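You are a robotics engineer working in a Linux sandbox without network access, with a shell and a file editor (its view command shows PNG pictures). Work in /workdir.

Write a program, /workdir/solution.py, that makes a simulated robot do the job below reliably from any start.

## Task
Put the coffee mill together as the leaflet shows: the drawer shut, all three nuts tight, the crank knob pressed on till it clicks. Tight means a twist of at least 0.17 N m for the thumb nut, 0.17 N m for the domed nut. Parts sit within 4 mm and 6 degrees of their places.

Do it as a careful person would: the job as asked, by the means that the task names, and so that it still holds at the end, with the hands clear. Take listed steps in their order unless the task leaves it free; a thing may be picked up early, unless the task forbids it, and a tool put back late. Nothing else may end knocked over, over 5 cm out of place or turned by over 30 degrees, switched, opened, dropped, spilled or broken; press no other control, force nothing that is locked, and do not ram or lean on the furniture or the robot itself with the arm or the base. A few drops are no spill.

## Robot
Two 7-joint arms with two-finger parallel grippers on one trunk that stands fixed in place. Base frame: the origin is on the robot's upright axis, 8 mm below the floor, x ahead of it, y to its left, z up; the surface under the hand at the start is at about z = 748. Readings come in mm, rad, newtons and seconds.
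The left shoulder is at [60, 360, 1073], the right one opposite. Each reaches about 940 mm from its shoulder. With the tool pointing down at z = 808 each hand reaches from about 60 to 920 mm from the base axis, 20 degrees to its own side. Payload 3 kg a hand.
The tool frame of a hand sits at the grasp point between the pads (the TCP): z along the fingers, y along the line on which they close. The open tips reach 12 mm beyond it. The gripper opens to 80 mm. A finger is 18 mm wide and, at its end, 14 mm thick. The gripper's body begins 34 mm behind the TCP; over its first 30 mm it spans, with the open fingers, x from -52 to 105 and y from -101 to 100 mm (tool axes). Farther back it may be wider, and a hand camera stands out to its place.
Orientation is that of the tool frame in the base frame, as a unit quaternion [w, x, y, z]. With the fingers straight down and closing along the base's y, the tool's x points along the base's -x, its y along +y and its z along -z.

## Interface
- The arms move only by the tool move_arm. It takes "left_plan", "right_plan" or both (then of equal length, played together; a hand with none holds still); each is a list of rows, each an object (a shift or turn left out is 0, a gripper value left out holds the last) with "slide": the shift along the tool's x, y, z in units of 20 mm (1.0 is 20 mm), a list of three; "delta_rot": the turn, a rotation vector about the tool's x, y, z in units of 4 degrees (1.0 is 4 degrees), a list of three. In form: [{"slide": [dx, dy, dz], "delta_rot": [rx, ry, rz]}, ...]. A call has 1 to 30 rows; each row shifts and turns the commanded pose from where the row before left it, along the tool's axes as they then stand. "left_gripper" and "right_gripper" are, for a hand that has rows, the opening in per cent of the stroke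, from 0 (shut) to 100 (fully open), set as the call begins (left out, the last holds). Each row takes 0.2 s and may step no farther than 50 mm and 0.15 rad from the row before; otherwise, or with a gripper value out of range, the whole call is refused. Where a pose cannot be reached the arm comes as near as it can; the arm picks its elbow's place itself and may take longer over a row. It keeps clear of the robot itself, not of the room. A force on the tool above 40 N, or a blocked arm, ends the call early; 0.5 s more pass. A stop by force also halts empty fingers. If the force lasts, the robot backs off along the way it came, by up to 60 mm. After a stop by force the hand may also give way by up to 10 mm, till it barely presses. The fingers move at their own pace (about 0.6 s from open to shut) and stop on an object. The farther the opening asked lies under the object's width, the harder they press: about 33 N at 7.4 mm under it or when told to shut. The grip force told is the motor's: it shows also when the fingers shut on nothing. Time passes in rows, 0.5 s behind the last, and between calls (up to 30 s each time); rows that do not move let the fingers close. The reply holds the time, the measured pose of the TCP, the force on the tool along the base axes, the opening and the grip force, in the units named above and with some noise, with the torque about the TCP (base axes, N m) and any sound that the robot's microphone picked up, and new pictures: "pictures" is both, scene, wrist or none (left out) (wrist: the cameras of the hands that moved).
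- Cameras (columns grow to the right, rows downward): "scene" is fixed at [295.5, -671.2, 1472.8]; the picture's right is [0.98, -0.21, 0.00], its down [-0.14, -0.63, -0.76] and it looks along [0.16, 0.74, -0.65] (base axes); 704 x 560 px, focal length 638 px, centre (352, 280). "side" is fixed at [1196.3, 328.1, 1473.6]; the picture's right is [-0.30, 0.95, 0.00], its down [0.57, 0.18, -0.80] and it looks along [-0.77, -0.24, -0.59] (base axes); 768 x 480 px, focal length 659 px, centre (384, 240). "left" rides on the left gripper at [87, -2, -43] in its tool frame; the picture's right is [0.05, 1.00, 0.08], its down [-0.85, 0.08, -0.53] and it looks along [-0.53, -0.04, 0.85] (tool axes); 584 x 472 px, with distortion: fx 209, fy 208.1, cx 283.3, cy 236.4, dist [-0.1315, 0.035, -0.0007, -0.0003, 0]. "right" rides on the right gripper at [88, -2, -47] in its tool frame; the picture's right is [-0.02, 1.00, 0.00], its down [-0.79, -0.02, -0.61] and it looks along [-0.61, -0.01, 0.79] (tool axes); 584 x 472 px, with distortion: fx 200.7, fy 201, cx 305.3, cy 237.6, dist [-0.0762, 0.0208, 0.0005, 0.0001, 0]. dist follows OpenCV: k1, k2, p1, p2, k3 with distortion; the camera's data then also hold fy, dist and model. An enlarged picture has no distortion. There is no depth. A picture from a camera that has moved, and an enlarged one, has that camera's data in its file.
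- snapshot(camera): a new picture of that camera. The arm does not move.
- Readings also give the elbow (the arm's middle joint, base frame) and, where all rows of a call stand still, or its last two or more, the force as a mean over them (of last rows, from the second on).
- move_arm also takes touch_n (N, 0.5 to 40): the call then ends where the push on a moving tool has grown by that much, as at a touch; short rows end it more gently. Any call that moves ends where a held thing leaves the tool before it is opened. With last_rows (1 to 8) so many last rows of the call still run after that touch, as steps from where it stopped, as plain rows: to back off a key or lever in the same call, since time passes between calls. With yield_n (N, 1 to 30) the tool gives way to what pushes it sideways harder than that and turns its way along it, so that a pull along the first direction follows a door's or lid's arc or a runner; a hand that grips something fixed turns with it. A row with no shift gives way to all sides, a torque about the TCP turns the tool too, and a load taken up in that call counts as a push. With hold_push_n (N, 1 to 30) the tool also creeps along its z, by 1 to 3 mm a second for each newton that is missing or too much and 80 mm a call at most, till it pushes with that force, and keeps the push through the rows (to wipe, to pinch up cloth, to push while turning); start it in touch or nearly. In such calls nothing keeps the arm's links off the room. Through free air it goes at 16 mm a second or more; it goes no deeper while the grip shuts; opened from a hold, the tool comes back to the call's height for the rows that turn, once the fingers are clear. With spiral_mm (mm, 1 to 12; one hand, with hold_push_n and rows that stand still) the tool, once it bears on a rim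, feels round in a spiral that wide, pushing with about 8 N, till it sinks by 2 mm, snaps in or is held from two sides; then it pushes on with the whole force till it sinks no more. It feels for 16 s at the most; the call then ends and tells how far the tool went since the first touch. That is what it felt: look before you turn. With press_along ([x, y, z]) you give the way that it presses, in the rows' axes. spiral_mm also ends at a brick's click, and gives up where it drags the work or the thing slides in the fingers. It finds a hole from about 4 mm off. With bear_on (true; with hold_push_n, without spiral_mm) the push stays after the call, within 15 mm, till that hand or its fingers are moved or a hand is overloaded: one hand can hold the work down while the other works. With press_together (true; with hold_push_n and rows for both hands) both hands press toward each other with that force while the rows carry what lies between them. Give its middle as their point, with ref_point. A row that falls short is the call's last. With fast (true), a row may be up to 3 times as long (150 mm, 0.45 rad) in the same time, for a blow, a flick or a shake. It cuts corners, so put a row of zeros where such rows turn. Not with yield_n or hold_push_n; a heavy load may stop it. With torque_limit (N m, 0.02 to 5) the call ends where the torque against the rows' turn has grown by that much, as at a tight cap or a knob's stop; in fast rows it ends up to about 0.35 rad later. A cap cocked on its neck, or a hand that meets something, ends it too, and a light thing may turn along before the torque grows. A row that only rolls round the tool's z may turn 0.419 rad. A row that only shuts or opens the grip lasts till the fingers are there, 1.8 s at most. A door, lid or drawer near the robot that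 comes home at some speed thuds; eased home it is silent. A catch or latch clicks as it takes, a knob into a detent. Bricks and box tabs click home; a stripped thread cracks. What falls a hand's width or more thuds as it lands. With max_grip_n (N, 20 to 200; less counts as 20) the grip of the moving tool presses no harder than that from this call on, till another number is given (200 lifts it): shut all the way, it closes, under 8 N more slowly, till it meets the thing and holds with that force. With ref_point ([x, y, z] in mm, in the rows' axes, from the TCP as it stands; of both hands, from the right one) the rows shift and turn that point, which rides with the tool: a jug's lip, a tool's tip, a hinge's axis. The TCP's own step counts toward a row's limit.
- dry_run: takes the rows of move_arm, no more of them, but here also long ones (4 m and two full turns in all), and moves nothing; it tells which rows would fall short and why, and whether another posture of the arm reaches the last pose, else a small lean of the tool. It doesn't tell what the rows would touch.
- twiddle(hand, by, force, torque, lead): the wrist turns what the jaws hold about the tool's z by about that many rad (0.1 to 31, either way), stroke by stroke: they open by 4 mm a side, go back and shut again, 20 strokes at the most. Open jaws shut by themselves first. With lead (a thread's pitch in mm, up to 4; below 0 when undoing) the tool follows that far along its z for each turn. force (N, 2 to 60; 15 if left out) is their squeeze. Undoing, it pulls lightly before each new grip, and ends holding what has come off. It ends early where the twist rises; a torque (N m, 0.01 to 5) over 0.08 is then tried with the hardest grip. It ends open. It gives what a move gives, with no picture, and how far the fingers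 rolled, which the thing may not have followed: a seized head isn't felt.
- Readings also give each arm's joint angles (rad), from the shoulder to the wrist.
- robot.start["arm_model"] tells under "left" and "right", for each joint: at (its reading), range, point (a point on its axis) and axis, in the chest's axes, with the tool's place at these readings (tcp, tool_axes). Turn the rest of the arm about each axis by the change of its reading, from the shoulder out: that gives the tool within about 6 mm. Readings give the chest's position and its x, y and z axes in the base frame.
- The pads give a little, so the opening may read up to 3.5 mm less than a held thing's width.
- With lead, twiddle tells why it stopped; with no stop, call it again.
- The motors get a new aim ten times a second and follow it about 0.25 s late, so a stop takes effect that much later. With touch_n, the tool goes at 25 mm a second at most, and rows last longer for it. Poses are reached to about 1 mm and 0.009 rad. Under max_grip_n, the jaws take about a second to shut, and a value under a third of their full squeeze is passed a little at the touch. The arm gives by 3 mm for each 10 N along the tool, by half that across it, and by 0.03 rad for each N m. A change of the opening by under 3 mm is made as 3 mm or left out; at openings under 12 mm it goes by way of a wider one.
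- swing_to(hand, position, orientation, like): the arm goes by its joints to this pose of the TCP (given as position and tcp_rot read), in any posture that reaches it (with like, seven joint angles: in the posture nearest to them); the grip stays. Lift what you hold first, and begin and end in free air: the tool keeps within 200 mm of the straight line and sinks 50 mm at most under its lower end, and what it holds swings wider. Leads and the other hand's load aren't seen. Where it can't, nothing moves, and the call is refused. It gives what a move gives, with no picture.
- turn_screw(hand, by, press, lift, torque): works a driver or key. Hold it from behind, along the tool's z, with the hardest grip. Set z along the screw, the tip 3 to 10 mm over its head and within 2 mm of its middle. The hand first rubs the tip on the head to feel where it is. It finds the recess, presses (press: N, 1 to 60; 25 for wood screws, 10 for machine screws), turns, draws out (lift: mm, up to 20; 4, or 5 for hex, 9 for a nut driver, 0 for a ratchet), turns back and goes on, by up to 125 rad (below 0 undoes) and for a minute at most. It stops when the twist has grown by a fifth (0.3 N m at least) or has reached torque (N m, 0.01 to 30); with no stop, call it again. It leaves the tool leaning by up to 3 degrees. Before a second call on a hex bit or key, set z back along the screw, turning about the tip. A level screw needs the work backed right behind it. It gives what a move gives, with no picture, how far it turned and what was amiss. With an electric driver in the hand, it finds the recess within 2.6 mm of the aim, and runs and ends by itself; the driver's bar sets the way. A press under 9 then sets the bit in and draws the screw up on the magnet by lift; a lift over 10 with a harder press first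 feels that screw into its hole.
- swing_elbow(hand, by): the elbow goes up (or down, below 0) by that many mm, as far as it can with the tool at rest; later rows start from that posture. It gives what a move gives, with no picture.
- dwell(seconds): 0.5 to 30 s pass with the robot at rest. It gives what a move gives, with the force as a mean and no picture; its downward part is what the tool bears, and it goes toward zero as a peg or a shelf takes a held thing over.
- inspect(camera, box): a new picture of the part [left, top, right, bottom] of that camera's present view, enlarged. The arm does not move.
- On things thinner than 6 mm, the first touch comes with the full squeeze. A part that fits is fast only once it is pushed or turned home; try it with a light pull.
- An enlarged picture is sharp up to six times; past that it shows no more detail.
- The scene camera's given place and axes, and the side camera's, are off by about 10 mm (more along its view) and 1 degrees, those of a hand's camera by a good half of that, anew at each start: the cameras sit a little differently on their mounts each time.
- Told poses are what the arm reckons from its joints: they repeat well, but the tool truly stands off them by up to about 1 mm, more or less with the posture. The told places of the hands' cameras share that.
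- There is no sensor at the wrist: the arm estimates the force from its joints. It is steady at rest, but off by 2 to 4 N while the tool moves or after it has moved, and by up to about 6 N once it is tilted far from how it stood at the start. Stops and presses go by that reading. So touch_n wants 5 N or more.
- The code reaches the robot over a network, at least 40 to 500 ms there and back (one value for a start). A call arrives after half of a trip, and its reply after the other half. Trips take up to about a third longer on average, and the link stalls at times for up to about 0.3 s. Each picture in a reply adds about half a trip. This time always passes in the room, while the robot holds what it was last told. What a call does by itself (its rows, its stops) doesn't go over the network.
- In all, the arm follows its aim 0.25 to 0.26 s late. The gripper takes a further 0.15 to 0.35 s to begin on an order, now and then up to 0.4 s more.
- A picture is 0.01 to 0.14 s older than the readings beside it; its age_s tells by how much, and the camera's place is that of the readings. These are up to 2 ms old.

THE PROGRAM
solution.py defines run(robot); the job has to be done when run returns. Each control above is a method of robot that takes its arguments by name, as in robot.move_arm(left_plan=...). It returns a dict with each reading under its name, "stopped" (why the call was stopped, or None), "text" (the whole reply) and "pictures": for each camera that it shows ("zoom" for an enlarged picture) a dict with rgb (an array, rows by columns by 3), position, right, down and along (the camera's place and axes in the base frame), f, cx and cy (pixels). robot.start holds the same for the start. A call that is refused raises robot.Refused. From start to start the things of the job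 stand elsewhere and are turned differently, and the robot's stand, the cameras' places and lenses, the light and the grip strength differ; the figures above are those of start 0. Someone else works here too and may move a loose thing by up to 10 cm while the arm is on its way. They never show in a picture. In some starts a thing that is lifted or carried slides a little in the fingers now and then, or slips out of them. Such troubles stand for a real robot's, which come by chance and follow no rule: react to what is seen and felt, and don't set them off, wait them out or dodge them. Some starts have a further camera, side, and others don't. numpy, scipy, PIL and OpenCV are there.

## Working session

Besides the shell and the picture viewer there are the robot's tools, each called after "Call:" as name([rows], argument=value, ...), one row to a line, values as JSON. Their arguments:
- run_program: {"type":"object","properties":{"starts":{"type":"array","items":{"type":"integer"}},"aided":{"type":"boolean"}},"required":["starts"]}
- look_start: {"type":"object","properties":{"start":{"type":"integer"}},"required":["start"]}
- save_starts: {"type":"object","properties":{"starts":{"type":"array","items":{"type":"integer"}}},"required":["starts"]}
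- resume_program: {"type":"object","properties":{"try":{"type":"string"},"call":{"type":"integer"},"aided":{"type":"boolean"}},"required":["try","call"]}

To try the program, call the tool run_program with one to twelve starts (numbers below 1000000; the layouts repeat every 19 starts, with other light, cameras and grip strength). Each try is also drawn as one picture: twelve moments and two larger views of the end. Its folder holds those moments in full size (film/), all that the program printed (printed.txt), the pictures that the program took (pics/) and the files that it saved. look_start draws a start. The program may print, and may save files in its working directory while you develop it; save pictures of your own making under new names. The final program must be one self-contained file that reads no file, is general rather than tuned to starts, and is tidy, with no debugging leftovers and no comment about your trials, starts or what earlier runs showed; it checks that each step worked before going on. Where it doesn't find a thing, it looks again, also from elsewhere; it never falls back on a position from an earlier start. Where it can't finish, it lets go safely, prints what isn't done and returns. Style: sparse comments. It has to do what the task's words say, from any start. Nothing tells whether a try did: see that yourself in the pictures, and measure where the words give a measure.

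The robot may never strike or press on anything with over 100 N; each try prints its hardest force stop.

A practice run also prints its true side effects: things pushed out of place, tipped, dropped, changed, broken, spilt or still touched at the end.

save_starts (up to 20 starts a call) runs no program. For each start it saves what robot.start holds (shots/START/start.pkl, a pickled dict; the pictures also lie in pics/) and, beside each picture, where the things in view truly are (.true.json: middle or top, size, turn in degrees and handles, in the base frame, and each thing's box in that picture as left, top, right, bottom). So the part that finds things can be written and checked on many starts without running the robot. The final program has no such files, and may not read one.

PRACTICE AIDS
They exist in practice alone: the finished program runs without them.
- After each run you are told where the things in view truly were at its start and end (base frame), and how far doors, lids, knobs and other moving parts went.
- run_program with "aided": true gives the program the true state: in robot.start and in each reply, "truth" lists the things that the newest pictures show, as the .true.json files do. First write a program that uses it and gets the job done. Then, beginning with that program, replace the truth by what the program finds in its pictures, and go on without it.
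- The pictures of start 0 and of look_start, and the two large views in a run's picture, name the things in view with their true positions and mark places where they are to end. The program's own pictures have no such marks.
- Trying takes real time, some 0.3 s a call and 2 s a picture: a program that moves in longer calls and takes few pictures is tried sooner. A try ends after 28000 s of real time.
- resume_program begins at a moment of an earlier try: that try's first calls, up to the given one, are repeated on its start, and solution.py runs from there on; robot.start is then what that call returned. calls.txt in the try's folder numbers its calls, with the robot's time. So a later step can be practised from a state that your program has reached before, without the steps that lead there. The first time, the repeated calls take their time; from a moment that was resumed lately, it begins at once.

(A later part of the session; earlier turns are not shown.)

Call:
run_program(starts=[126,127,128,129,130,131,132,133,134,135,136,137])

```text
start 126: the program ran to its end; ended at 1753 s after 839 calls; force stops 0; side effects: none; picture: runs/053_start126/film.png
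truly, at the start (base frame, mm): mill case middle [550.0, 185.0, 831.0], turned -87.0 degrees; grounds drawer middle [542.0, 532.0, 773.0], turned -9.0 degrees; burr ring middle [514.0, 414.0, 766.0], turned -89.0 degrees; burr spindle middle [682.0, 266.0, 820.0], turned -83.0 degrees; bean hopper middle [374.0, 242.0, 773.0], turned -25.0 degrees; bridge bar middle [620.0, -31.0, 767.0], turned -116.0 degrees; half lid middle [317.0, -182.0, 762.0], turned 162.0 degrees; half lid middle [462.0, -164.0, 762.0], turned -114.0 degrees; spacer sleeve middle [657.0, 95.0, 756.0], turned -15.0 degrees; setting ring middle [724.0, -166.0, 753.0], turned 10.0 degrees; crank arm middle [623.0, -166.0, 762.0], turned -55.0 degrees; thumb nut middle [374.0, -31.0, 756.0], turned 74.0 degrees; thumb nut middle [441.0, 94.0, 756.0], turned 145.0 degrees; domed nut middle [318.0, 77.0, 759.0], turned 68.0 degrees; crank knob middle [431.0, -2.0, 764.0], turned -79.0 degrees; parts rest middle [609.0, -23.0, 756.0], turned -98.0 degrees
truly, at the end (base frame, mm): mill case middle [555.0, 185.0, 831.0], turned -88.0 degrees; grounds drawer middle [534.0, 185.0, 785.0], turned -88.0 degrees; burr ring middle [555.0, 184.0, 841.0], turned -117.0 degrees; burr spindle middle [555.0, 185.0, 874.0], turned -93.0 degrees; bean hopper middle [556.0, 184.0, 869.0], turned 8.0 degrees; bridge bar middle [555.0, 185.0, 897.0], turned -88.0 degrees; half lid middle [524.0, 184.0, 899.0], turned 92.0 degrees; half lid middle [587.0, 187.0, 899.0], turned -88.0 degrees; spacer sleeve middle [555.0, 185.0, 908.0], turned -86.0 degrees; setting ring middle [555.0, 185.0, 919.0], turned -1.0 degrees; crank arm middle [557.0, 143.0, 935.0], turned -88.0 degrees; thumb nut middle [557.0,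 125.0, 908.0], turned -63.0 degrees; thumb nut middle [553.0, 244.0, 908.0], turned 39.0 degrees; domed nut middle [555.0, 185.0, 943.0], turned 119.0 degrees; crank knob middle [558.0, 99.0, 951.0], turned -78.0 degrees; spindle holder middle [596.0, 384.0, 761.0], turned 78.0 degrees
the left arm stopped: stopped in row 6 (left hand): the held thing left the tool; the commanded pose is now the measured one; trying again
the left arm stopped: stopped in row 5 (left hand): the held thing left the tool; the commanded pose is now the measured one; trying again
The mill is put together.

start 127: the program ran to its end; ended at 1474 s after 827 calls; force stops 0; side effects: none; picture: runs/053_start127/film.png
truly, at the start (base frame, mm): 
truly, at the end (base frame, mm): mill case middle [711.0, 344.0, 823.0], turned -178.0 degrees; grounds drawer middle [711.0, 365.0, 777.0], turned -178.0 degrees; burr ring middle [710.0, 344.0, 832.0], turned 53.0 degrees; burr spindle middle [711.0, 344.0, 865.0], turned -3.0 degrees; bean hopper middle [710.0, 344.0, 860.0], turned 18.0 degrees; bridge bar middle [710.0, 344.0, 888.0], turned 2.0 degrees; half lid middle [711.0, 313.0, 890.0], turned -178.0 degrees; half lid middle [709.0, 374.0, 890.0], turned 1.0 degrees; spacer sleeve middle [710.0, 344.0, 898.0], turned -130.0 degrees; setting ring middle [711.0, 344.0, 909.0], turned 179.0 degrees; crank arm middle [670.0, 342.0, 925.0], turned -177.0 degrees; thumb nut middle [652.0, 342.0, 898.0], turned -117.0 degrees; thumb nut middle [769.0, 346.0, 898.0], turned -93.0 degrees; domed nut middle [711.0, 344.0, 933.0], turned 109.0 degrees; crank knob middle [626.0, 340.0, 940.0], turned -134.0 degrees
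the left arm stopped: stopped in row 5 (left hand): the held thing left the tool; the commanded pose is now the measured one; trying again
The mill is put together.

start 128: the program ran to its end; ended at 1709 s after 890 calls; force stops 0; side effects: none; picture: runs/053_start128/film.png
truly, at the start (base frame, mm): mill case middle [628.0, 105.0, 817.0], turned 39.0 degrees; grounds drawer middle [555.0, 347.0, 757.0], turned -12.0 degrees; burr ring middle [696.0, 363.0, 750.0], turned 96.0 degrees; burr spindle middle [380.0, 267.0, 806.0], turned -179.0 degrees; bean hopper middle [457.0, 124.0, 757.0], turned -93.0 degrees; bridge bar middle [682.0, -81.0, 750.0], turned -89.0 degrees; half lid middle [539.0, -244.0, 745.0], turned 164.0 degrees; half lid middle [877.0, -125.0, 745.0], turned -41.0 degrees; spacer sleeve middle [803.0, -31.0, 740.0], turned 61.0 degrees; setting ring middle [455.0, -18.0, 737.0], turned -144.0 degrees; crank arm middle [520.0, -103.0, 746.0], turned 102.0 degrees; thumb nut middle [442.0, -123.0, 740.0], turned 23.0 degrees; thumb nut middle [726.0, -237.0, 740.0], turned 69.0 degrees; domed nut middle [643.0, -333.0, 743.0], turned 55.0 degrees; crank knob middle [777.0, -336.0, 747.0], turned 62.0 degrees; spindle holder middle [679.0, 278.0, 745.0], turned -84.0 degrees
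truly, at the end (base frame, mm): mill case middle [609.0, 105.0, 817.0], turned -71.0 degrees; grounds drawer middle [588.0, 98.0, 769.0], turned -71.0 degrees; burr ring middle [608.0, 106.0, 827.0], turned 103.0 degrees; burr spindle middle [609.0, 105.0, 862.0], turned -167.0 degrees; bean hopper middle [608.0, 106.0, 857.0], turned -83.0 degrees; bridge bar middle [609.0, 105.0, 886.0], turned -72.0 degrees; half lid middle [640.0, 116.0, 888.0], turned -72.0 degrees; half lid middle [578.0, 95.0, 888.0], turned 109.0 degrees; spacer sleeve middle [609.0, 105.0, 896.0], turned 73.0 degrees; setting ring middle [609.0, 105.0, 908.0], turned -75.0 degrees; crank arm middle [623.0, 64.0, 925.0], turned -71.0 degrees; thumb nut middle [628.0, 47.0, 896.0], turned -69.0 degrees; thumb nut middle [589.0, 164.0, 896.0], turned 5.0 degrees; domed nut middle [609.0, 105.0, 933.0], turned -164.0 degrees; crank knob middle [638.0, 20.0, 941.0], turned -129.0 degrees
the case is not yet where it was to go; trying again
the setting ring lies otherwise than it seemed to; trying again
the setting ring is not where it was; trying again
The mill is put together.

start 129: the program ran to its end; ended at 1870 s after 917 calls; force stops 0; side effects: none; picture: runs/053_start129/film.png
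truly, at the start (base frame, mm): mill case middle [535.0, 180.0, 818.0], turned -66.0 degrees; grounds drawer middle [426.0, 335.0, 761.0], turned 79.0 degrees; burr ring middle [663.0, 472.0, 755.0], turned 140.0 degrees; burr spindle middle [665.0, 365.0, 807.0], turned 16.0 degrees; bean hopper middle [462.0, 466.0, 762.0], turned 102.0 degrees; bridge bar middle [637.0, 38.0, 756.0], turned -78.0 degrees; half lid middle [595.0, -167.0, 750.0], turned -124.0 degrees; half lid middle [448.0, -97.0, 750.0], turned 137.0 degrees; spacer sleeve middle [659.0, 210.0, 745.0], turned -33.0 degrees; setting ring middle [391.0, 86.0, 742.0], turned 130.0 degrees; crank arm middle [736.0, -155.0, 751.0], turned -61.0 degrees; thumb nut middle [444.0, 117.0, 745.0], turned -115.0 degrees; thumb nut middle [481.0, 35.0, 745.0], turned -107.0 degrees; domed nut middle [707.0, -189.0, 748.0], turned 127.0 degrees; crank knob middle [348.0, -8.0, 752.0], turned -47.0 degrees; spindle holder middle [543.0, 389.0, 750.0], turned -46.0 degrees
truly, at the end (base frame, mm): mill case middle [537.0, 219.0, 818.0], turned -81.0 degrees; grounds drawer middle [516.0, 216.0, 773.0], turned -81.0 degrees; burr ring middle [537.0, 219.0, 827.0], turned 117.0 degrees; burr spindle middle [537.0, 219.0, 859.0], turned -176.0 degrees; bean hopper middle [537.0, 219.0, 854.0], turned 51.0 degrees; bridge bar middle [537.0, 219.0, 881.0], turned -81.0 degrees; half lid middle [507.0, 215.0, 883.0], turned 99.0 degrees; half lid middle [566.0, 223.0, 883.0], turned -81.0 degrees; spacer sleeve middle [537.0, 219.0, 891.0], turned -41.0 degrees; setting ring middle [537.0, 219.0, 902.0], turned -174.0 degrees; crank arm middle [543.0, 179.0, 918.0], turned -81.0 degrees; thumb nut middle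 [546.0, 162.0, 891.0], turned 7.0 degrees; thumb nut middle [528.0, 276.0, 891.0], turned -23.0 degrees; domed nut middle [537.0, 219.0, 926.0], turned 85.0 degrees; crank knob middle [550.0, 137.0, 933.0], turned -95.0 degrees; spindle holder middle [543.0, 389.0, 750.0], turned -46.0 degrees
the left arm stopped: stopped in row 12 (left hand): the held thing left the tool; the commanded pose is now the measured one; trying again
found no way to get at the spindle; trying again
The mill is put together.

start 130: the program ran to its end; ended at 1566 s after 729 calls; force stops 9, the hardest at 68 N; side effects: none; picture: runs/053_start130/film.png
truly, at the start (base frame, mm): mill case middle [620.0, 184.0, 817.0], turned -76.0 degrees; grounds drawer middle [474.0, 303.0, 758.0], turned -95.0 degrees; burr ring middle [684.0, 497.0, 751.0], turned 104.0 degrees; burr spindle middle [495.0, 168.0, 805.0], turned 82.0 degrees; bean hopper middle [549.0, 481.0, 759.0], turned 118.0 degrees; bridge bar middle [672.0, -37.0, 752.0], turned -50.0 degrees; half lid middle [512.0, -148.0, 747.0], turned -166.0 degrees; half lid middle [616.0, -210.0, 747.0], turned -12.0 degrees; spacer sleeve middle [618.0, 299.0, 741.0], turned 168.0 degrees; setting ring middle [788.0, -116.0, 739.0], turned 152.0 degrees; crank arm middle [473.0, 21.0, 747.0], turned 96.0 degrees; thumb nut middle [522.0, 28.0, 741.0], turned -145.0 degrees; thumb nut middle [405.0, 191.0, 741.0], turned 177.0 degrees; domed nut middle [499.0, 79.0, 744.0], turned -121.0 degrees; crank knob middle [659.0, 76.0, 749.0], turned 12.0 degrees; spindle holder middle [618.0, 375.0, 746.0], turned 122.0 degrees
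truly, at the end (base frame, mm): mill case middle [562.0, 183.0, 817.0], turned -121.0 degrees; grounds drawer middle [543.0, 195.0, 770.0], turned -121.0 degrees; burr ring middle [562.0, 184.0, 826.0], turned 59.0 degrees; burr spindle middle [562.0, 183.0, 860.0], turned 155.0 degrees; bean hopper middle [563.0, 185.0, 855.0], turned 57.0 degrees; bridge bar middle [562.0, 183.0, 883.0], turned -121.0 degrees; half lid middle [536.0, 201.0, 885.0], turned 59.0 degrees; half lid middle [590.0, 169.0, 885.0], turned -121.0 degrees; spacer sleeve middle [561.0, 183.0, 894.0], turned -149.0 degrees; setting ring middle [561.0, 184.0, 905.0], turned -115.0 degrees; crank arm middle [544.0, 145.0, 918.0], turned -115.0 degrees; thumb nut middle [531.0, 132.0, 893.0], turned -148.0 degrees; thumb nut middle [592.0, 235.0, 893.0], turned 83.0 degrees; domed nut middle [481.0, -33.0, 744.0], turned -130.0 degrees; crank knob middle [661.0, 70.0, 749.0], turned -51.0 degrees
the drawer is not where it was; trying again
the right arm stopped: stopped in row 3 (right hand): the force on the tool passed its limit at 51 N (the readings are from after the stop); the commanded pose is now the measured one; trying again
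the right arm stopped: stopped in row 13 (right hand): the force on the tool passed its limit at 68 N (the readings are from after the stop); the commanded pose is now the measured one; trying again
the right arm stopped: stopped in row 3 (right hand): the force on the tool passed its limit at 53 N (the readings are from after the stop); the commanded pose is now the measured one; trying again
the right arm stopped: stopped in row 3 (right hand): the force on the tool passed its limit at 54 N (the readings are from after the stop); the commanded pose is now the measured one; trying again
the right arm stopped: stopped in row 3 (right hand): the force on the tool passed its limit at 53 N (the readings are from after the stop); the commanded pose is now the measured one; trying again
the right arm stopped: stopped in row 3 (right hand): the force on the tool passed its limit at 45 N (the readings are from after the stop); the commanded pose is now the measured one; trying again
the right arm stopped: stopped in row 13 (right hand): the force on the tool passed its limit at 44 N (the readings are from after the stop); the commanded pose is now the measured one; trying again
the right arm stopped: stopped in row 11 (right hand): the force on the tool passed its limit at 40 N (the readings are from after the stop); the commanded pose is now the measured one; trying again
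the right arm stopped: stopped in row 3 (right hand): the force on the tool passed its limit at 57 N (the readings are from after the stop); the commanded pose is now the measured one; trying again
the mill is not where it was; trying again
Gave up: the mill is not where it was. Not done: domed nut, knob.

start 131: the program ran to its end; ended at 1774 s after 826 calls; force stops 0; side effects: none; picture: runs/053_start131/film.png
truly, at the start (base frame, mm): mill case middle [483.0, 63.0, 832.0], turned -108.0 degrees; grounds drawer middle [479.0, 256.0, 772.0], turned 148.0 degrees; burr ring middle [595.0, 352.0, 765.0], turned 69.0 degrees; burr spindle middle [768.0, 278.0, 821.0], turned -161.0 degrees; bean hopper middle [457.0, 473.0, 773.0], turned -130.0 degrees; bridge bar middle [597.0, -126.0, 766.0], turned 76.0 degrees; half lid middle [531.0, -330.0, 761.0], turned 162.0 degrees; half lid middle [316.0, -184.0, 761.0], turned -15.0 degrees; spacer sleeve middle [350.0, 165.0, 755.0], turned -166.0 degrees; setting ring middle [397.0, -91.0, 752.0], turned 116.0 degrees; crank arm middle [654.0, 12.0, 761.0], turned -104.0 degrees; thumb nut middle [459.0, -239.0, 755.0], turned 61.0 degrees; thumb nut middle [419.0, -195.0, 755.0], turned -80.0 degrees; domed nut middle [682.0, -153.0, 758.0], turned 21.0 degrees; crank knob middle [356.0, -275.0, 763.0], turned 115.0 degrees; spindle holder middle [644.0, 266.0, 760.0], turned -134.0 degrees
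truly, at the end (base frame, mm): mill case middle [486.0, 57.0, 832.0], turned -152.0 degrees; grounds drawer middle [477.0, 76.0, 784.0], turned -152.0 degrees; burr ring middle [487.0, 56.0, 842.0], turned 0.0 degrees; burr spindle middle [487.0, 56.0, 877.0], turned -155.0 degrees; bean hopper middle [486.0, 56.0, 871.0], turned -147.0 degrees; bridge bar middle [487.0, 57.0, 900.0], turned 29.0 degrees; half lid middle [471.0, 84.0, 902.0], turned 29.0 degrees; half lid middle [501.0, 29.0, 902.0], turned -151.0 degrees; spacer sleeve middle [487.0, 56.0, 911.0], turned 180.0 degrees; setting ring middle [486.0, 56.0, 922.0], turned 117.0 degrees; crank arm middle [449.0, 35.0, 939.0], turned -150.0 degrees; thumb nut middle [540.0, 86.0, 911.0], turned 19.0 degrees; thumb nut middle [433.0, 28.0, 911.0], turned -129.0 degrees; domed nut middle [487.0, 56.0, 947.0], turned -128.0 degrees; crank knob middle [410.0, 12.0, 955.0], turned -49.0 degrees
The mill is put together.

start 132: the program ran to its end; ended at 1698 s after 1173 calls; force stops 0; side effects: none; picture: runs/053_start132/film.png
truly, at the start (base frame, mm): mill case middle [558.0, -43.0, 823.0], turned -99.0 degrees; grounds drawer middle [521.0, 179.0, 767.0], turned -8.0 degrees; burr ring middle [682.0, 195.0, 760.0], turned -99.0 degrees; burr spindle middle [787.0, 26.0, 812.0], turned -91.0 degrees; bean hopper middle [646.0, 347.0, 767.0], turned 69.0 degrees; bridge bar middle [586.0, -279.0, 761.0], turned -129.0 degrees; half lid middle [388.0, -25.0, 755.0], turned 16.0 degrees; half lid middle [472.0, -422.0, 755.0], turned -76.0 degrees; spacer sleeve middle [346.0, -296.0, 750.0], turned 128.0 degrees; setting ring middle [713.0, -62.0, 747.0], turned -38.0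 degrees; crank arm middle [697.0, -172.0, 756.0], turned 170.0 degrees; thumb nut middle [348.0, -180.0, 750.0], turned -75.0 degrees; thumb nut middle [401.0, 113.0, 750.0], turned -111.0 degrees; domed nut middle [682.0, -348.0, 753.0], turned -43.0 degrees; crank knob middle [332.0, -130.0, 757.0], turned 171.0 degrees; parts rest middle [566.0, -263.0, 750.0], turned -129.0 degrees
truly, at the end (base frame, mm): mill case middle [560.0, -43.0, 823.0], turned -100.0 degrees; grounds drawer middle [539.0, -39.0, 778.0], turned -100.0 degrees; burr ring middle [560.0, -43.0, 833.0], turned -110.0 degrees; burr spindle middle [560.0, -43.0, 865.0], turned 177.0 degrees; bean hopper middle [561.0, -43.0, 860.0], turned 28.0 degrees; bridge bar middle [560.0, -43.0, 888.0], turned -100.0 degrees; half lid middle [590.0, -48.0, 890.0], turned -100.0 degrees; half lid middle [530.0, -38.0, 890.0], turned 80.0 degrees; spacer sleeve middle [560.0, -43.0, 898.0], turned -148.0 degrees; setting ring middle [476.0, 159.0, 762.0], turned 173.0 degrees; crank arm middle [697.0, -172.0, 756.0], turned 170.0 degrees; thumb nut middle [550.0, -100.0, 898.0], turned -165.0 degrees; thumb nut middle [570.0, 14.0, 898.0], turned 128.0 degrees; domed nut middle [682.0, -348.0, 753.0], turned -43.0 degrees; crank knob middle [332.0, -130.0, 757.0], turned 171.0 degrees; parts rest middle [566.0, -263.0, 750.0], turned -129.0 degrees
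the right arm stopped: stopped in row 7 (right hand): the held thing left the tool; the commanded pose is now the measured one; trying again
the setting ring is nowhere to be seen; trying again
the setting ring is nowhere to be seen; trying again
the setting ring is nowhere to be seen; trying again
the setting ring is nowhere to be seen; trying again
the setting ring is nowhere to be seen; trying again
the setting ring is nowhere to be seen; trying again
the setting ring is nowhere to be seen; trying again
the setting ring is nowhere to be seen; trying again
the setting ring is nowhere to be seen; trying again
Gave up: the setting ring is nowhere to be seen. Not done: setting ring, crank, domed nut, knob.

start 133: the program ran to its end; ended at 1553 s after 863 calls; force stops 0; side effects: none; picture: runs/053_start133/film.png
truly, at the start (base frame, mm): mill case middle [518.0, 129.0, 829.0], turned -87.0 degrees; grounds drawer middle [349.0, 480.0, 771.0], turned 56.0 degrees; burr ring middle [494.0, 494.0, 764.0], turned -21.0 degrees; burr spindle middle [474.0, 357.0, 818.0], turned 75.0 degrees; bean hopper middle [331.0, 234.0, 771.0], turned -78.0 degrees; bridge bar middle [586.0, -109.0, 765.0], turned -116.0 degrees; half lid middle [371.0, -138.0, 760.0], turned -104.0 degrees; half lid middle [730.0, -178.0, 760.0], turned -74.0 degrees; spacer sleeve middle [336.0, -11.0, 754.0], turned 142.0 degrees; setting ring middle [647.0, 134.0, 752.0], turned -1.0 degrees; crank arm middle [301.0, 41.0, 760.0], turned -98.0 degrees; thumb nut middle [667.0, 73.0, 754.0], turned 68.0 degrees; thumb nut middle [616.0, -193.0, 754.0], turned 39.0 degrees; domed nut middle [665.0, -218.0, 757.0], turned 74.0 degrees; crank knob middle [476.0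, -273.0, 762.0], turned -137.0 degrees; parts rest middle [563.0, -98.0, 754.0], turned -116.0 degrees
truly, at the end (base frame, mm): mill case middle [537.0, 127.0, 829.0], turned -73.0 degrees; grounds drawer middle [517.0, 121.0, 783.0], turned -72.0 degrees; burr ring middle [537.0, 127.0, 838.0], turned -32.0 degrees; burr spindle middle [537.0, 128.0, 872.0], turned 13.0 degrees; bean hopper middle [537.0, 127.0, 867.0], turned -91.0 degrees; bridge bar middle [537.0, 127.0, 895.0], turned -72.0 degrees; half lid middle [568.0, 137.0, 897.0], turned -72.0 degrees; half lid middle [508.0, 118.0, 897.0], turned 108.0 degrees; spacer sleeve middle [537.0, 127.0, 905.0], turned 56.0 degrees; setting ring middle [537.0, 127.0, 916.0], turned -75.0 degrees; crank arm middle [550.0, 88.0, 932.0], turned -71.0 degrees; thumb nut middle [555.0, 71.0, 905.0], turned -7.0 degrees; thumb nut middle [520.0, 184.0, 905.0], turned 70.0 degrees; domed nut middle [537.0, 127.0, 940.0], turned -62.0 degrees; crank knob middle [565.0, 46.0, 948.0], turned -103.0 degrees; spindle holder middle [489.0, 286.0, 759.0], turned -61.0 degrees
The mill is put together.

start 134: the program ran to its end; ended at 1302 s after 736 calls; force stops 0; side effects: none; picture: runs/053_start134/film.png
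truly, at the start (base frame, mm): mill case middle [610.0, 125.0, 822.0], turned -95.0 degrees; grounds drawer middle [584.0, 478.0, 766.0], turned -170.0 degrees; burr ring middle [789.0, 188.0, 759.0], turned -124.0 degrees; burr spindle middle [560.0, 317.0, 811.0], turned 86.0 degrees; bean hopper middle [445.0, 126.0, 766.0], turned -29.0 degrees; bridge bar middle [718.0, -79.0, 760.0], turned -87.0 degrees; half lid middle [542.0, -227.0, 755.0], turned 30.0 degrees; half lid middle [477.0, -8.0, 755.0], turned 3.0 degrees; spacer sleeve middle [771.0, 118.0, 749.0], turned -163.0 degrees; setting ring middle [461.0, -62.0, 747.0], turned 29.0 degrees; crank arm middle [779.0, -23.0, 755.0], turned -57.0 degrees; thumb nut middle [565.0, -37.0, 749.0], turned 109.0 degrees; thumb nut middle [426.0, 237.0, 749.0], turned 125.0 degrees; domed nut middle [716.0, -251.0, 752.0], turned -141.0 degrees; crank knob middle [457.0, -261.0, 757.0], turned -90.0 degrees; spindle holder middle [641.0, 341.0, 754.0], turned -127.0 degrees
truly, at the end (base frame, mm): mill case middle [612.0, 126.0, 822.0], turned -95.0 degrees; grounds drawer middle [592.0, 129.0, 777.0], turned -95.0 degrees; burr ring middle [612.0, 126.0, 831.0], turned -142.0 degrees; burr spindle middle [612.0, 126.0, 863.0], turned 81.0 degrees; bean hopper middle [612.0, 126.0, 858.0], turned -7.0 degrees; bridge bar middle [612.0, 126.0, 885.0], turned -95.0 degrees; half lid middle [583.0, 129.0, 887.0], turned 85.0 degrees; half lid middle [642.0, 124.0, 887.0], turned -95.0 degrees; spacer sleeve middle [612.0, 126.0, 895.0], turned 123.0 degrees; setting ring middle [612.0, 126.0, 906.0], turned 84.0 degrees; crank arm middle [610.0, 86.0, 922.0], turned -93.0 degrees; thumb nut middle [607.0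, 69.0, 895.0], turned -147.0 degrees; thumb nut middle [617.0, 183.0, 895.0], turned -148.0 degrees; domed nut middle [612.0, 126.0, 929.0], turned -175.0 degrees; crank knob middle [608.0, 43.0, 937.0], turned -111.0 degrees
The mill is put together.

start 135: the program ran to its end; ended at 1263 s after 587 calls; force stops 0; side effects: none; picture: runs/053_start135/film.png
truly, at the start (base frame, mm): mill case middle [587.0, 279.0, 817.0], turned 17.0 degrees; grounds drawer middle [388.0, 633.0, 757.0], turned 137.0 degrees; burr ring middle [619.0, 422.0, 750.0], turned -173.0 degrees; burr spindle middle [583.0, 497.0, 806.0], turned 70.0 degrees; bean hopper middle [303.0, 387.0, 758.0], turned 23.0 degrees; bridge bar middle [615.0, -17.0, 751.0], turned -90.0 degrees; half lid middle [350.0, -90.0, 746.0], turned 45.0 degrees; half lid middle [422.0, 60.0, 746.0], turned -24.0 degrees; spacer sleeve middle [321.0, 90.0, 740.0], turned 125.0 degrees; setting ring middle [372.0, 276.0, 737.0], turned -105.0 degrees; crank arm middle [606.0, -191.0, 746.0], turned -116.0 degrees; thumb nut middle [438.0, 199.0, 740.0], turned -102.0 degrees; thumb nut middle [324.0, -2.0, 740.0], turned -59.0 degrees; domed nut middle [363.0, 184.0, 743.0], turned 23.0 degrees; crank knob middle [617.0, 155.0, 748.0], turned -8.0 degrees; spindle holder middle [506.0, 453.0, 745.0], turned -30.0 degrees
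truly, at the end (base frame, mm): mill case middle [600.0, 307.0, 817.0], turned -36.0 degrees; grounds drawer middle [588.0, 289.0, 769.0], turned -36.0 degrees; burr ring middle [619.0, 422.0, 750.0], turned -173.0 degrees; burr spindle middle [589.0, 545.0, 806.0], turned 60.0 degrees; bean hopper middle [303.0, 387.0, 758.0], turned 23.0 degrees; bridge bar middle [615.0, -17.0, 751.0], turned -90.0 degrees; half lid middle [350.0, -90.0, 746.0], turned 45.0 degrees; half lid middle [422.0, 60.0, 746.0], turned -24.0 degrees; spacer sleeve middle [321.0, 90.0, 740.0], turned 125.0 degrees; setting ring middle [372.0, 276.0, 737.0], turned -105.0 degrees; crank arm middle [606.0, -191.0, 746.0], turned -116.0 degrees; thumb nut middle [313.0, 233.0, 740.0], turned -74.0 degrees; thumb nut middle [324.0, -2.0, 740.0], turned -59.0 degrees; domed nut middle [363.0, 184.0, 743.0], turned 23.0 degrees; crank knob middle [482.0, -66.0, 747.0], turned 96.0 degrees; spindle holder middle [506.0, 453.0, 745.0], turned -30.0 degrees
the case is not yet where it was to go; trying again
the left arm stopped: stopped in row 18 (left hand): the held thing left the tool; the commanded pose is now the measured one; trying again
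the left arm stopped: stopped in row 7 (left hand): the held thing left the tool; the commanded pose is now the measured one; trying again
found no way to get at the ring; trying again
found no way to get at the ring; trying again
found no way to get at the ring; trying again
found no way to get at the ring; trying again
found no way to get at the ring; trying again
found no way to get at the ring; trying again
found no way to get at the ring; trying again
found no way to get at the ring; trying again
found no way to get at the ring; trying again
found no way to get at the ring; trying again
Gave up: found no way to get at the ring. Not done: ring, spindle, hopper, bridge, thumb nut, thumb nut, lid, lid, sleeve, setting ring, crank, domed nut, knob.

start 136: the program ran to its end; ended at 1657 s after 936 calls; force stops 0; side effects: none; picture: runs/053_start136/film.png
truly, at the start (base frame, mm): mill case middle [460.0, 325.0, 813.0], turned -102.0 degrees; grounds drawer middle [272.0, 669.0, 756.0], turned 169.0 degrees; burr ring middle [613.0, 344.0, 749.0], turned -152.0 degrees; burr spindle middle [615.0, 576.0, 802.0], turned 170.0 degrees; bean hopper middle [345.0, 489.0, 756.0], turned 49.0 degrees; bridge bar middle [607.0, 143.0, 750.0], turned -83.0 degrees; half lid middle [423.0, -77.0, 745.0], turned 4.0 degrees; half lid middle [552.0, -156.0, 745.0], turned -99.0 degrees; spacer sleeve middle [733.0, 41.0, 739.0], turned -136.0 degrees; setting ring middle [486.0, 189.0, 737.0], turned 119.0 degrees; crank arm middle [327.0, 319.0, 745.0], turned 60.0 degrees; thumb nut middle [639.0, -32.0, 739.0], turned -95.0 degrees; thumb nut middle [678.0, 218.0, 739.0], turned 165.0 degrees; domed nut middle [357.0, 69.0, 742.0],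 turned 177.0 degrees; crank knob middle [550.0, 0.0, 747.0], turned -4.0 degrees; spindle holder middle [559.0, 531.0, 744.0], turned -48.0 degrees
truly, at the end (base frame, mm): mill case middle [483.0, 368.0, 813.0], turned -42.0 degrees; grounds drawer middle [469.0, 352.0, 767.0], turned -42.0 degrees; burr ring middle [484.0, 367.0, 823.0], turned -74.0 degrees; burr spindle middle [504.0, 362.0, 858.0], turned 137.0 degrees; bean hopper middle [345.0, 489.0, 756.0], turned 49.0 degrees; bridge bar middle [607.0, 143.0, 750.0], turned -83.0 degrees; half lid middle [423.0, -77.0, 745.0], turned 4.0 degrees; half lid middle [552.0, -156.0, 745.0], turned -99.0 degrees; spacer sleeve middle [733.0, 41.0, 739.0], turned -136.0 degrees; setting ring middle [486.0, 189.0, 737.0], turned 119.0 degrees; crank arm middle [327.0, 319.0, 745.0], turned 60.0 degrees; thumb nut middle [639.0, -32.0, 739.0], turned -95.0 degrees; thumb nut middle [678.0, 218.0, 739.0], turned 165.0 degrees; domed nut middle [357.0, 69.0, 742.0], turned 177.0 degrees; crank knob middle [550.0, 0.0, 747.0], turned -4.0 degrees
the spindle is not where it was let go; trying again
the spindle is nowhere to be seen; trying again
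the spindle is nowhere to be seen; trying again
the spindle is nowhere to be seen; trying again
the spindle is nowhere to be seen; trying again
the spindle is nowhere to be seen; trying again
the spindle is nowhere to be seen; trying again
the spindle is nowhere to be seen; trying again
the spindle is nowhere to be seen; trying again
the spindle is nowhere to be seen; trying again
Gave up: the spindle is nowhere to be seen. Not done: spindle, hopper, bridge, thumb nut, thumb nut, lid, lid, sleeve, setting ring, crank, domed nut, knob.

start 137: the program ran to its end; ended at 1847 s after 1035 calls; force stops 0; side effects: none; picture: runs/053_start137/film.png
truly, at the start (base frame, mm): mill case middle [639.0, 319.0, 833.0], turned 3.0 degrees; grounds drawer middle [431.0, 212.0, 773.0], turned -33.0 degrees; burr ring middle [585.0, 566.0, 766.0], turned 1.0 degrees; burr spindle middle [595.0, 179.0, 822.0], turned -92.0 degrees; bean hopper middle [397.0, 615.0, 774.0], turned -15.0 degrees; bridge bar middle [661.0, 88.0, 767.0], turned -71.0 degrees; half lid middle [584.0, -120.0, 761.0], turned 4.0 degrees; half lid middle [424.0, -195.0, 761.0], turned 142.0 degrees; spacer sleeve middle [478.0, 350.0, 756.0], turned 138.0 degrees; setting ring middle [749.0, 91.0, 753.0], turned -89.0 degrees; crank arm middle [523.0, 82.0, 762.0], turned 155.0 degrees; thumb nut middle [346.0, 179.0, 756.0], turned -133.0 degrees; thumb nut middle [445.0, 64.0, 756.0], turned 39.0 degrees; domed nut middle [321.0, 341.0, 759.0], turned 61.0 degrees; crank knob middle [526.0, -6.0, 764.0], turned 50.0 degrees; spindle holder middle [541.0, 479.0, 761.0], turned -99.0 degrees
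truly, at the end (base frame, mm): mill case middle [641.0, 319.0, 833.0], turned -87.0 degrees; grounds drawer middle [619.0, 318.0, 785.0], turned -87.0 degrees; burr ring middle [641.0, 319.0, 843.0], turned -12.0 degrees; burr spindle middle [641.0, 319.0, 878.0], turned -92.0 degrees; bean hopper middle [641.0, 320.0, 873.0], turned -39.0 degrees; bridge bar middle [641.0, 320.0, 902.0], turned -87.0 degrees; half lid middle [609.0, 317.0, 904.0], turned 93.0 degrees; half lid middle [674.0, 321.0, 904.0], turned -87.0 degrees; spacer sleeve middle [641.0, 319.0, 913.0], turned 136.0 degrees; setting ring middle [641.0, 319.0, 924.0], turned 0.0 degrees; crank arm middle [644.0, 276.0, 941.0], turned -86.0 degrees; thumb nut middle [644.0, 257.0, 913.0], turned -62.0 degrees; thumb nut middle [638.0, 380.0, 913.0], turned -121.0 degrees; domed nut middle [641.0, 319.0, 949.0], turned -5.0 degrees; crank knob middle [648.0, 230.0, 957.0], turned 165.0 degrees; spindle holder middle [541.0, 479.0, 761.0], turned -99.0 degrees
the left arm stopped: stopped in row 10 (left hand): the held thing left the tool; the commanded pose is now the measured one; trying again
the left arm stopped: stopped in row 25 (left hand): the held thing left the tool; the commanded pose is now the measured one; trying again
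the thumb nut is not where it was; trying again
the left arm stopped: stopped in row 4 (left hand): the held thing left the tool; the commanded pose is now the measured one; trying again
The mill is put together.
```

```bash
cd /workdir && ls && wc -l src/*.py && ls runs | tail -20 && cat runs/053_start130/printed.txt
```

```text
__pycache__
build.py
dev
lib0.py
pics
runs
shots
solution.py
src
start0
v
   164 src/a_geom.py
   297 src/b_vision.py
   175 src/c_parts.py
   280 src/d_arm.py
   213 src/e_bench.py
   384 src/e_survey.py
   315 src/f_hands.py
   155 src/g_site.py
   445 src/h_fit.py
    91 src/i_job.py
  2519 total
052_start107
052_start108
052_start109
052_start110
052_start111
052_start112
052_start113
052_start117
053_start126
053_start127
053_start128
053_start129
053_start130
053_start131
053_start132
053_start133
053_start134
053_start135
053_start136
053_start137
the drawer is not where it was; trying again
the right arm stopped: stopped in row 3 (right hand): the force on the tool passed its limit at 51 N (the readings are from after the stop); the commanded pose is now the measured one; trying again
the right arm stopped: stopped in row 13 (right hand): the force on the tool passed its limit at 68 N (the readings are from after the stop); the commanded pose is now the measured one; trying again
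the right arm stopped: stopped in row 3 (right hand): the force on the tool passed its limit at 53 N (the readings are from after the stop); the commanded pose is now the measured one; trying again
the right arm stopped: stopped in row 3 (right hand): the force on the tool passed its limit at 54 N (the readings are from after the stop); the commanded pose is now the measured one; trying again
the right arm stopped: stopped in row 3 (right hand): the force on the tool passed its limit at 53 N (the readings are from after the stop); the commanded pose is now the measured one; trying again
the right arm stopped: stopped in row 3 (right hand): the force on the tool passed its limit at 45 N (the readings are from after the stop); the commanded pose is now the measured one; trying again
the right arm stopped: stopped in row 13 (right hand): the force on the tool passed its limit at 44 N (the readings are from after the stop); the commanded pose is now the measured one; trying again
the right arm stopped: stopped in row 11 (right hand): the force on the tool passed its limit at 40 N (the readings are from after the stop); the commanded pose is now the measured one; trying again
the right arm stopped: stopped in row 3 (right hand): the force on the tool passed its limit at 57 N (the readings are from after the stop); the commanded pose is now the measured one; trying again
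the mill is not where it was; trying again
Gave up: the mill is not where it was. Not done: domed nut, knob.
```

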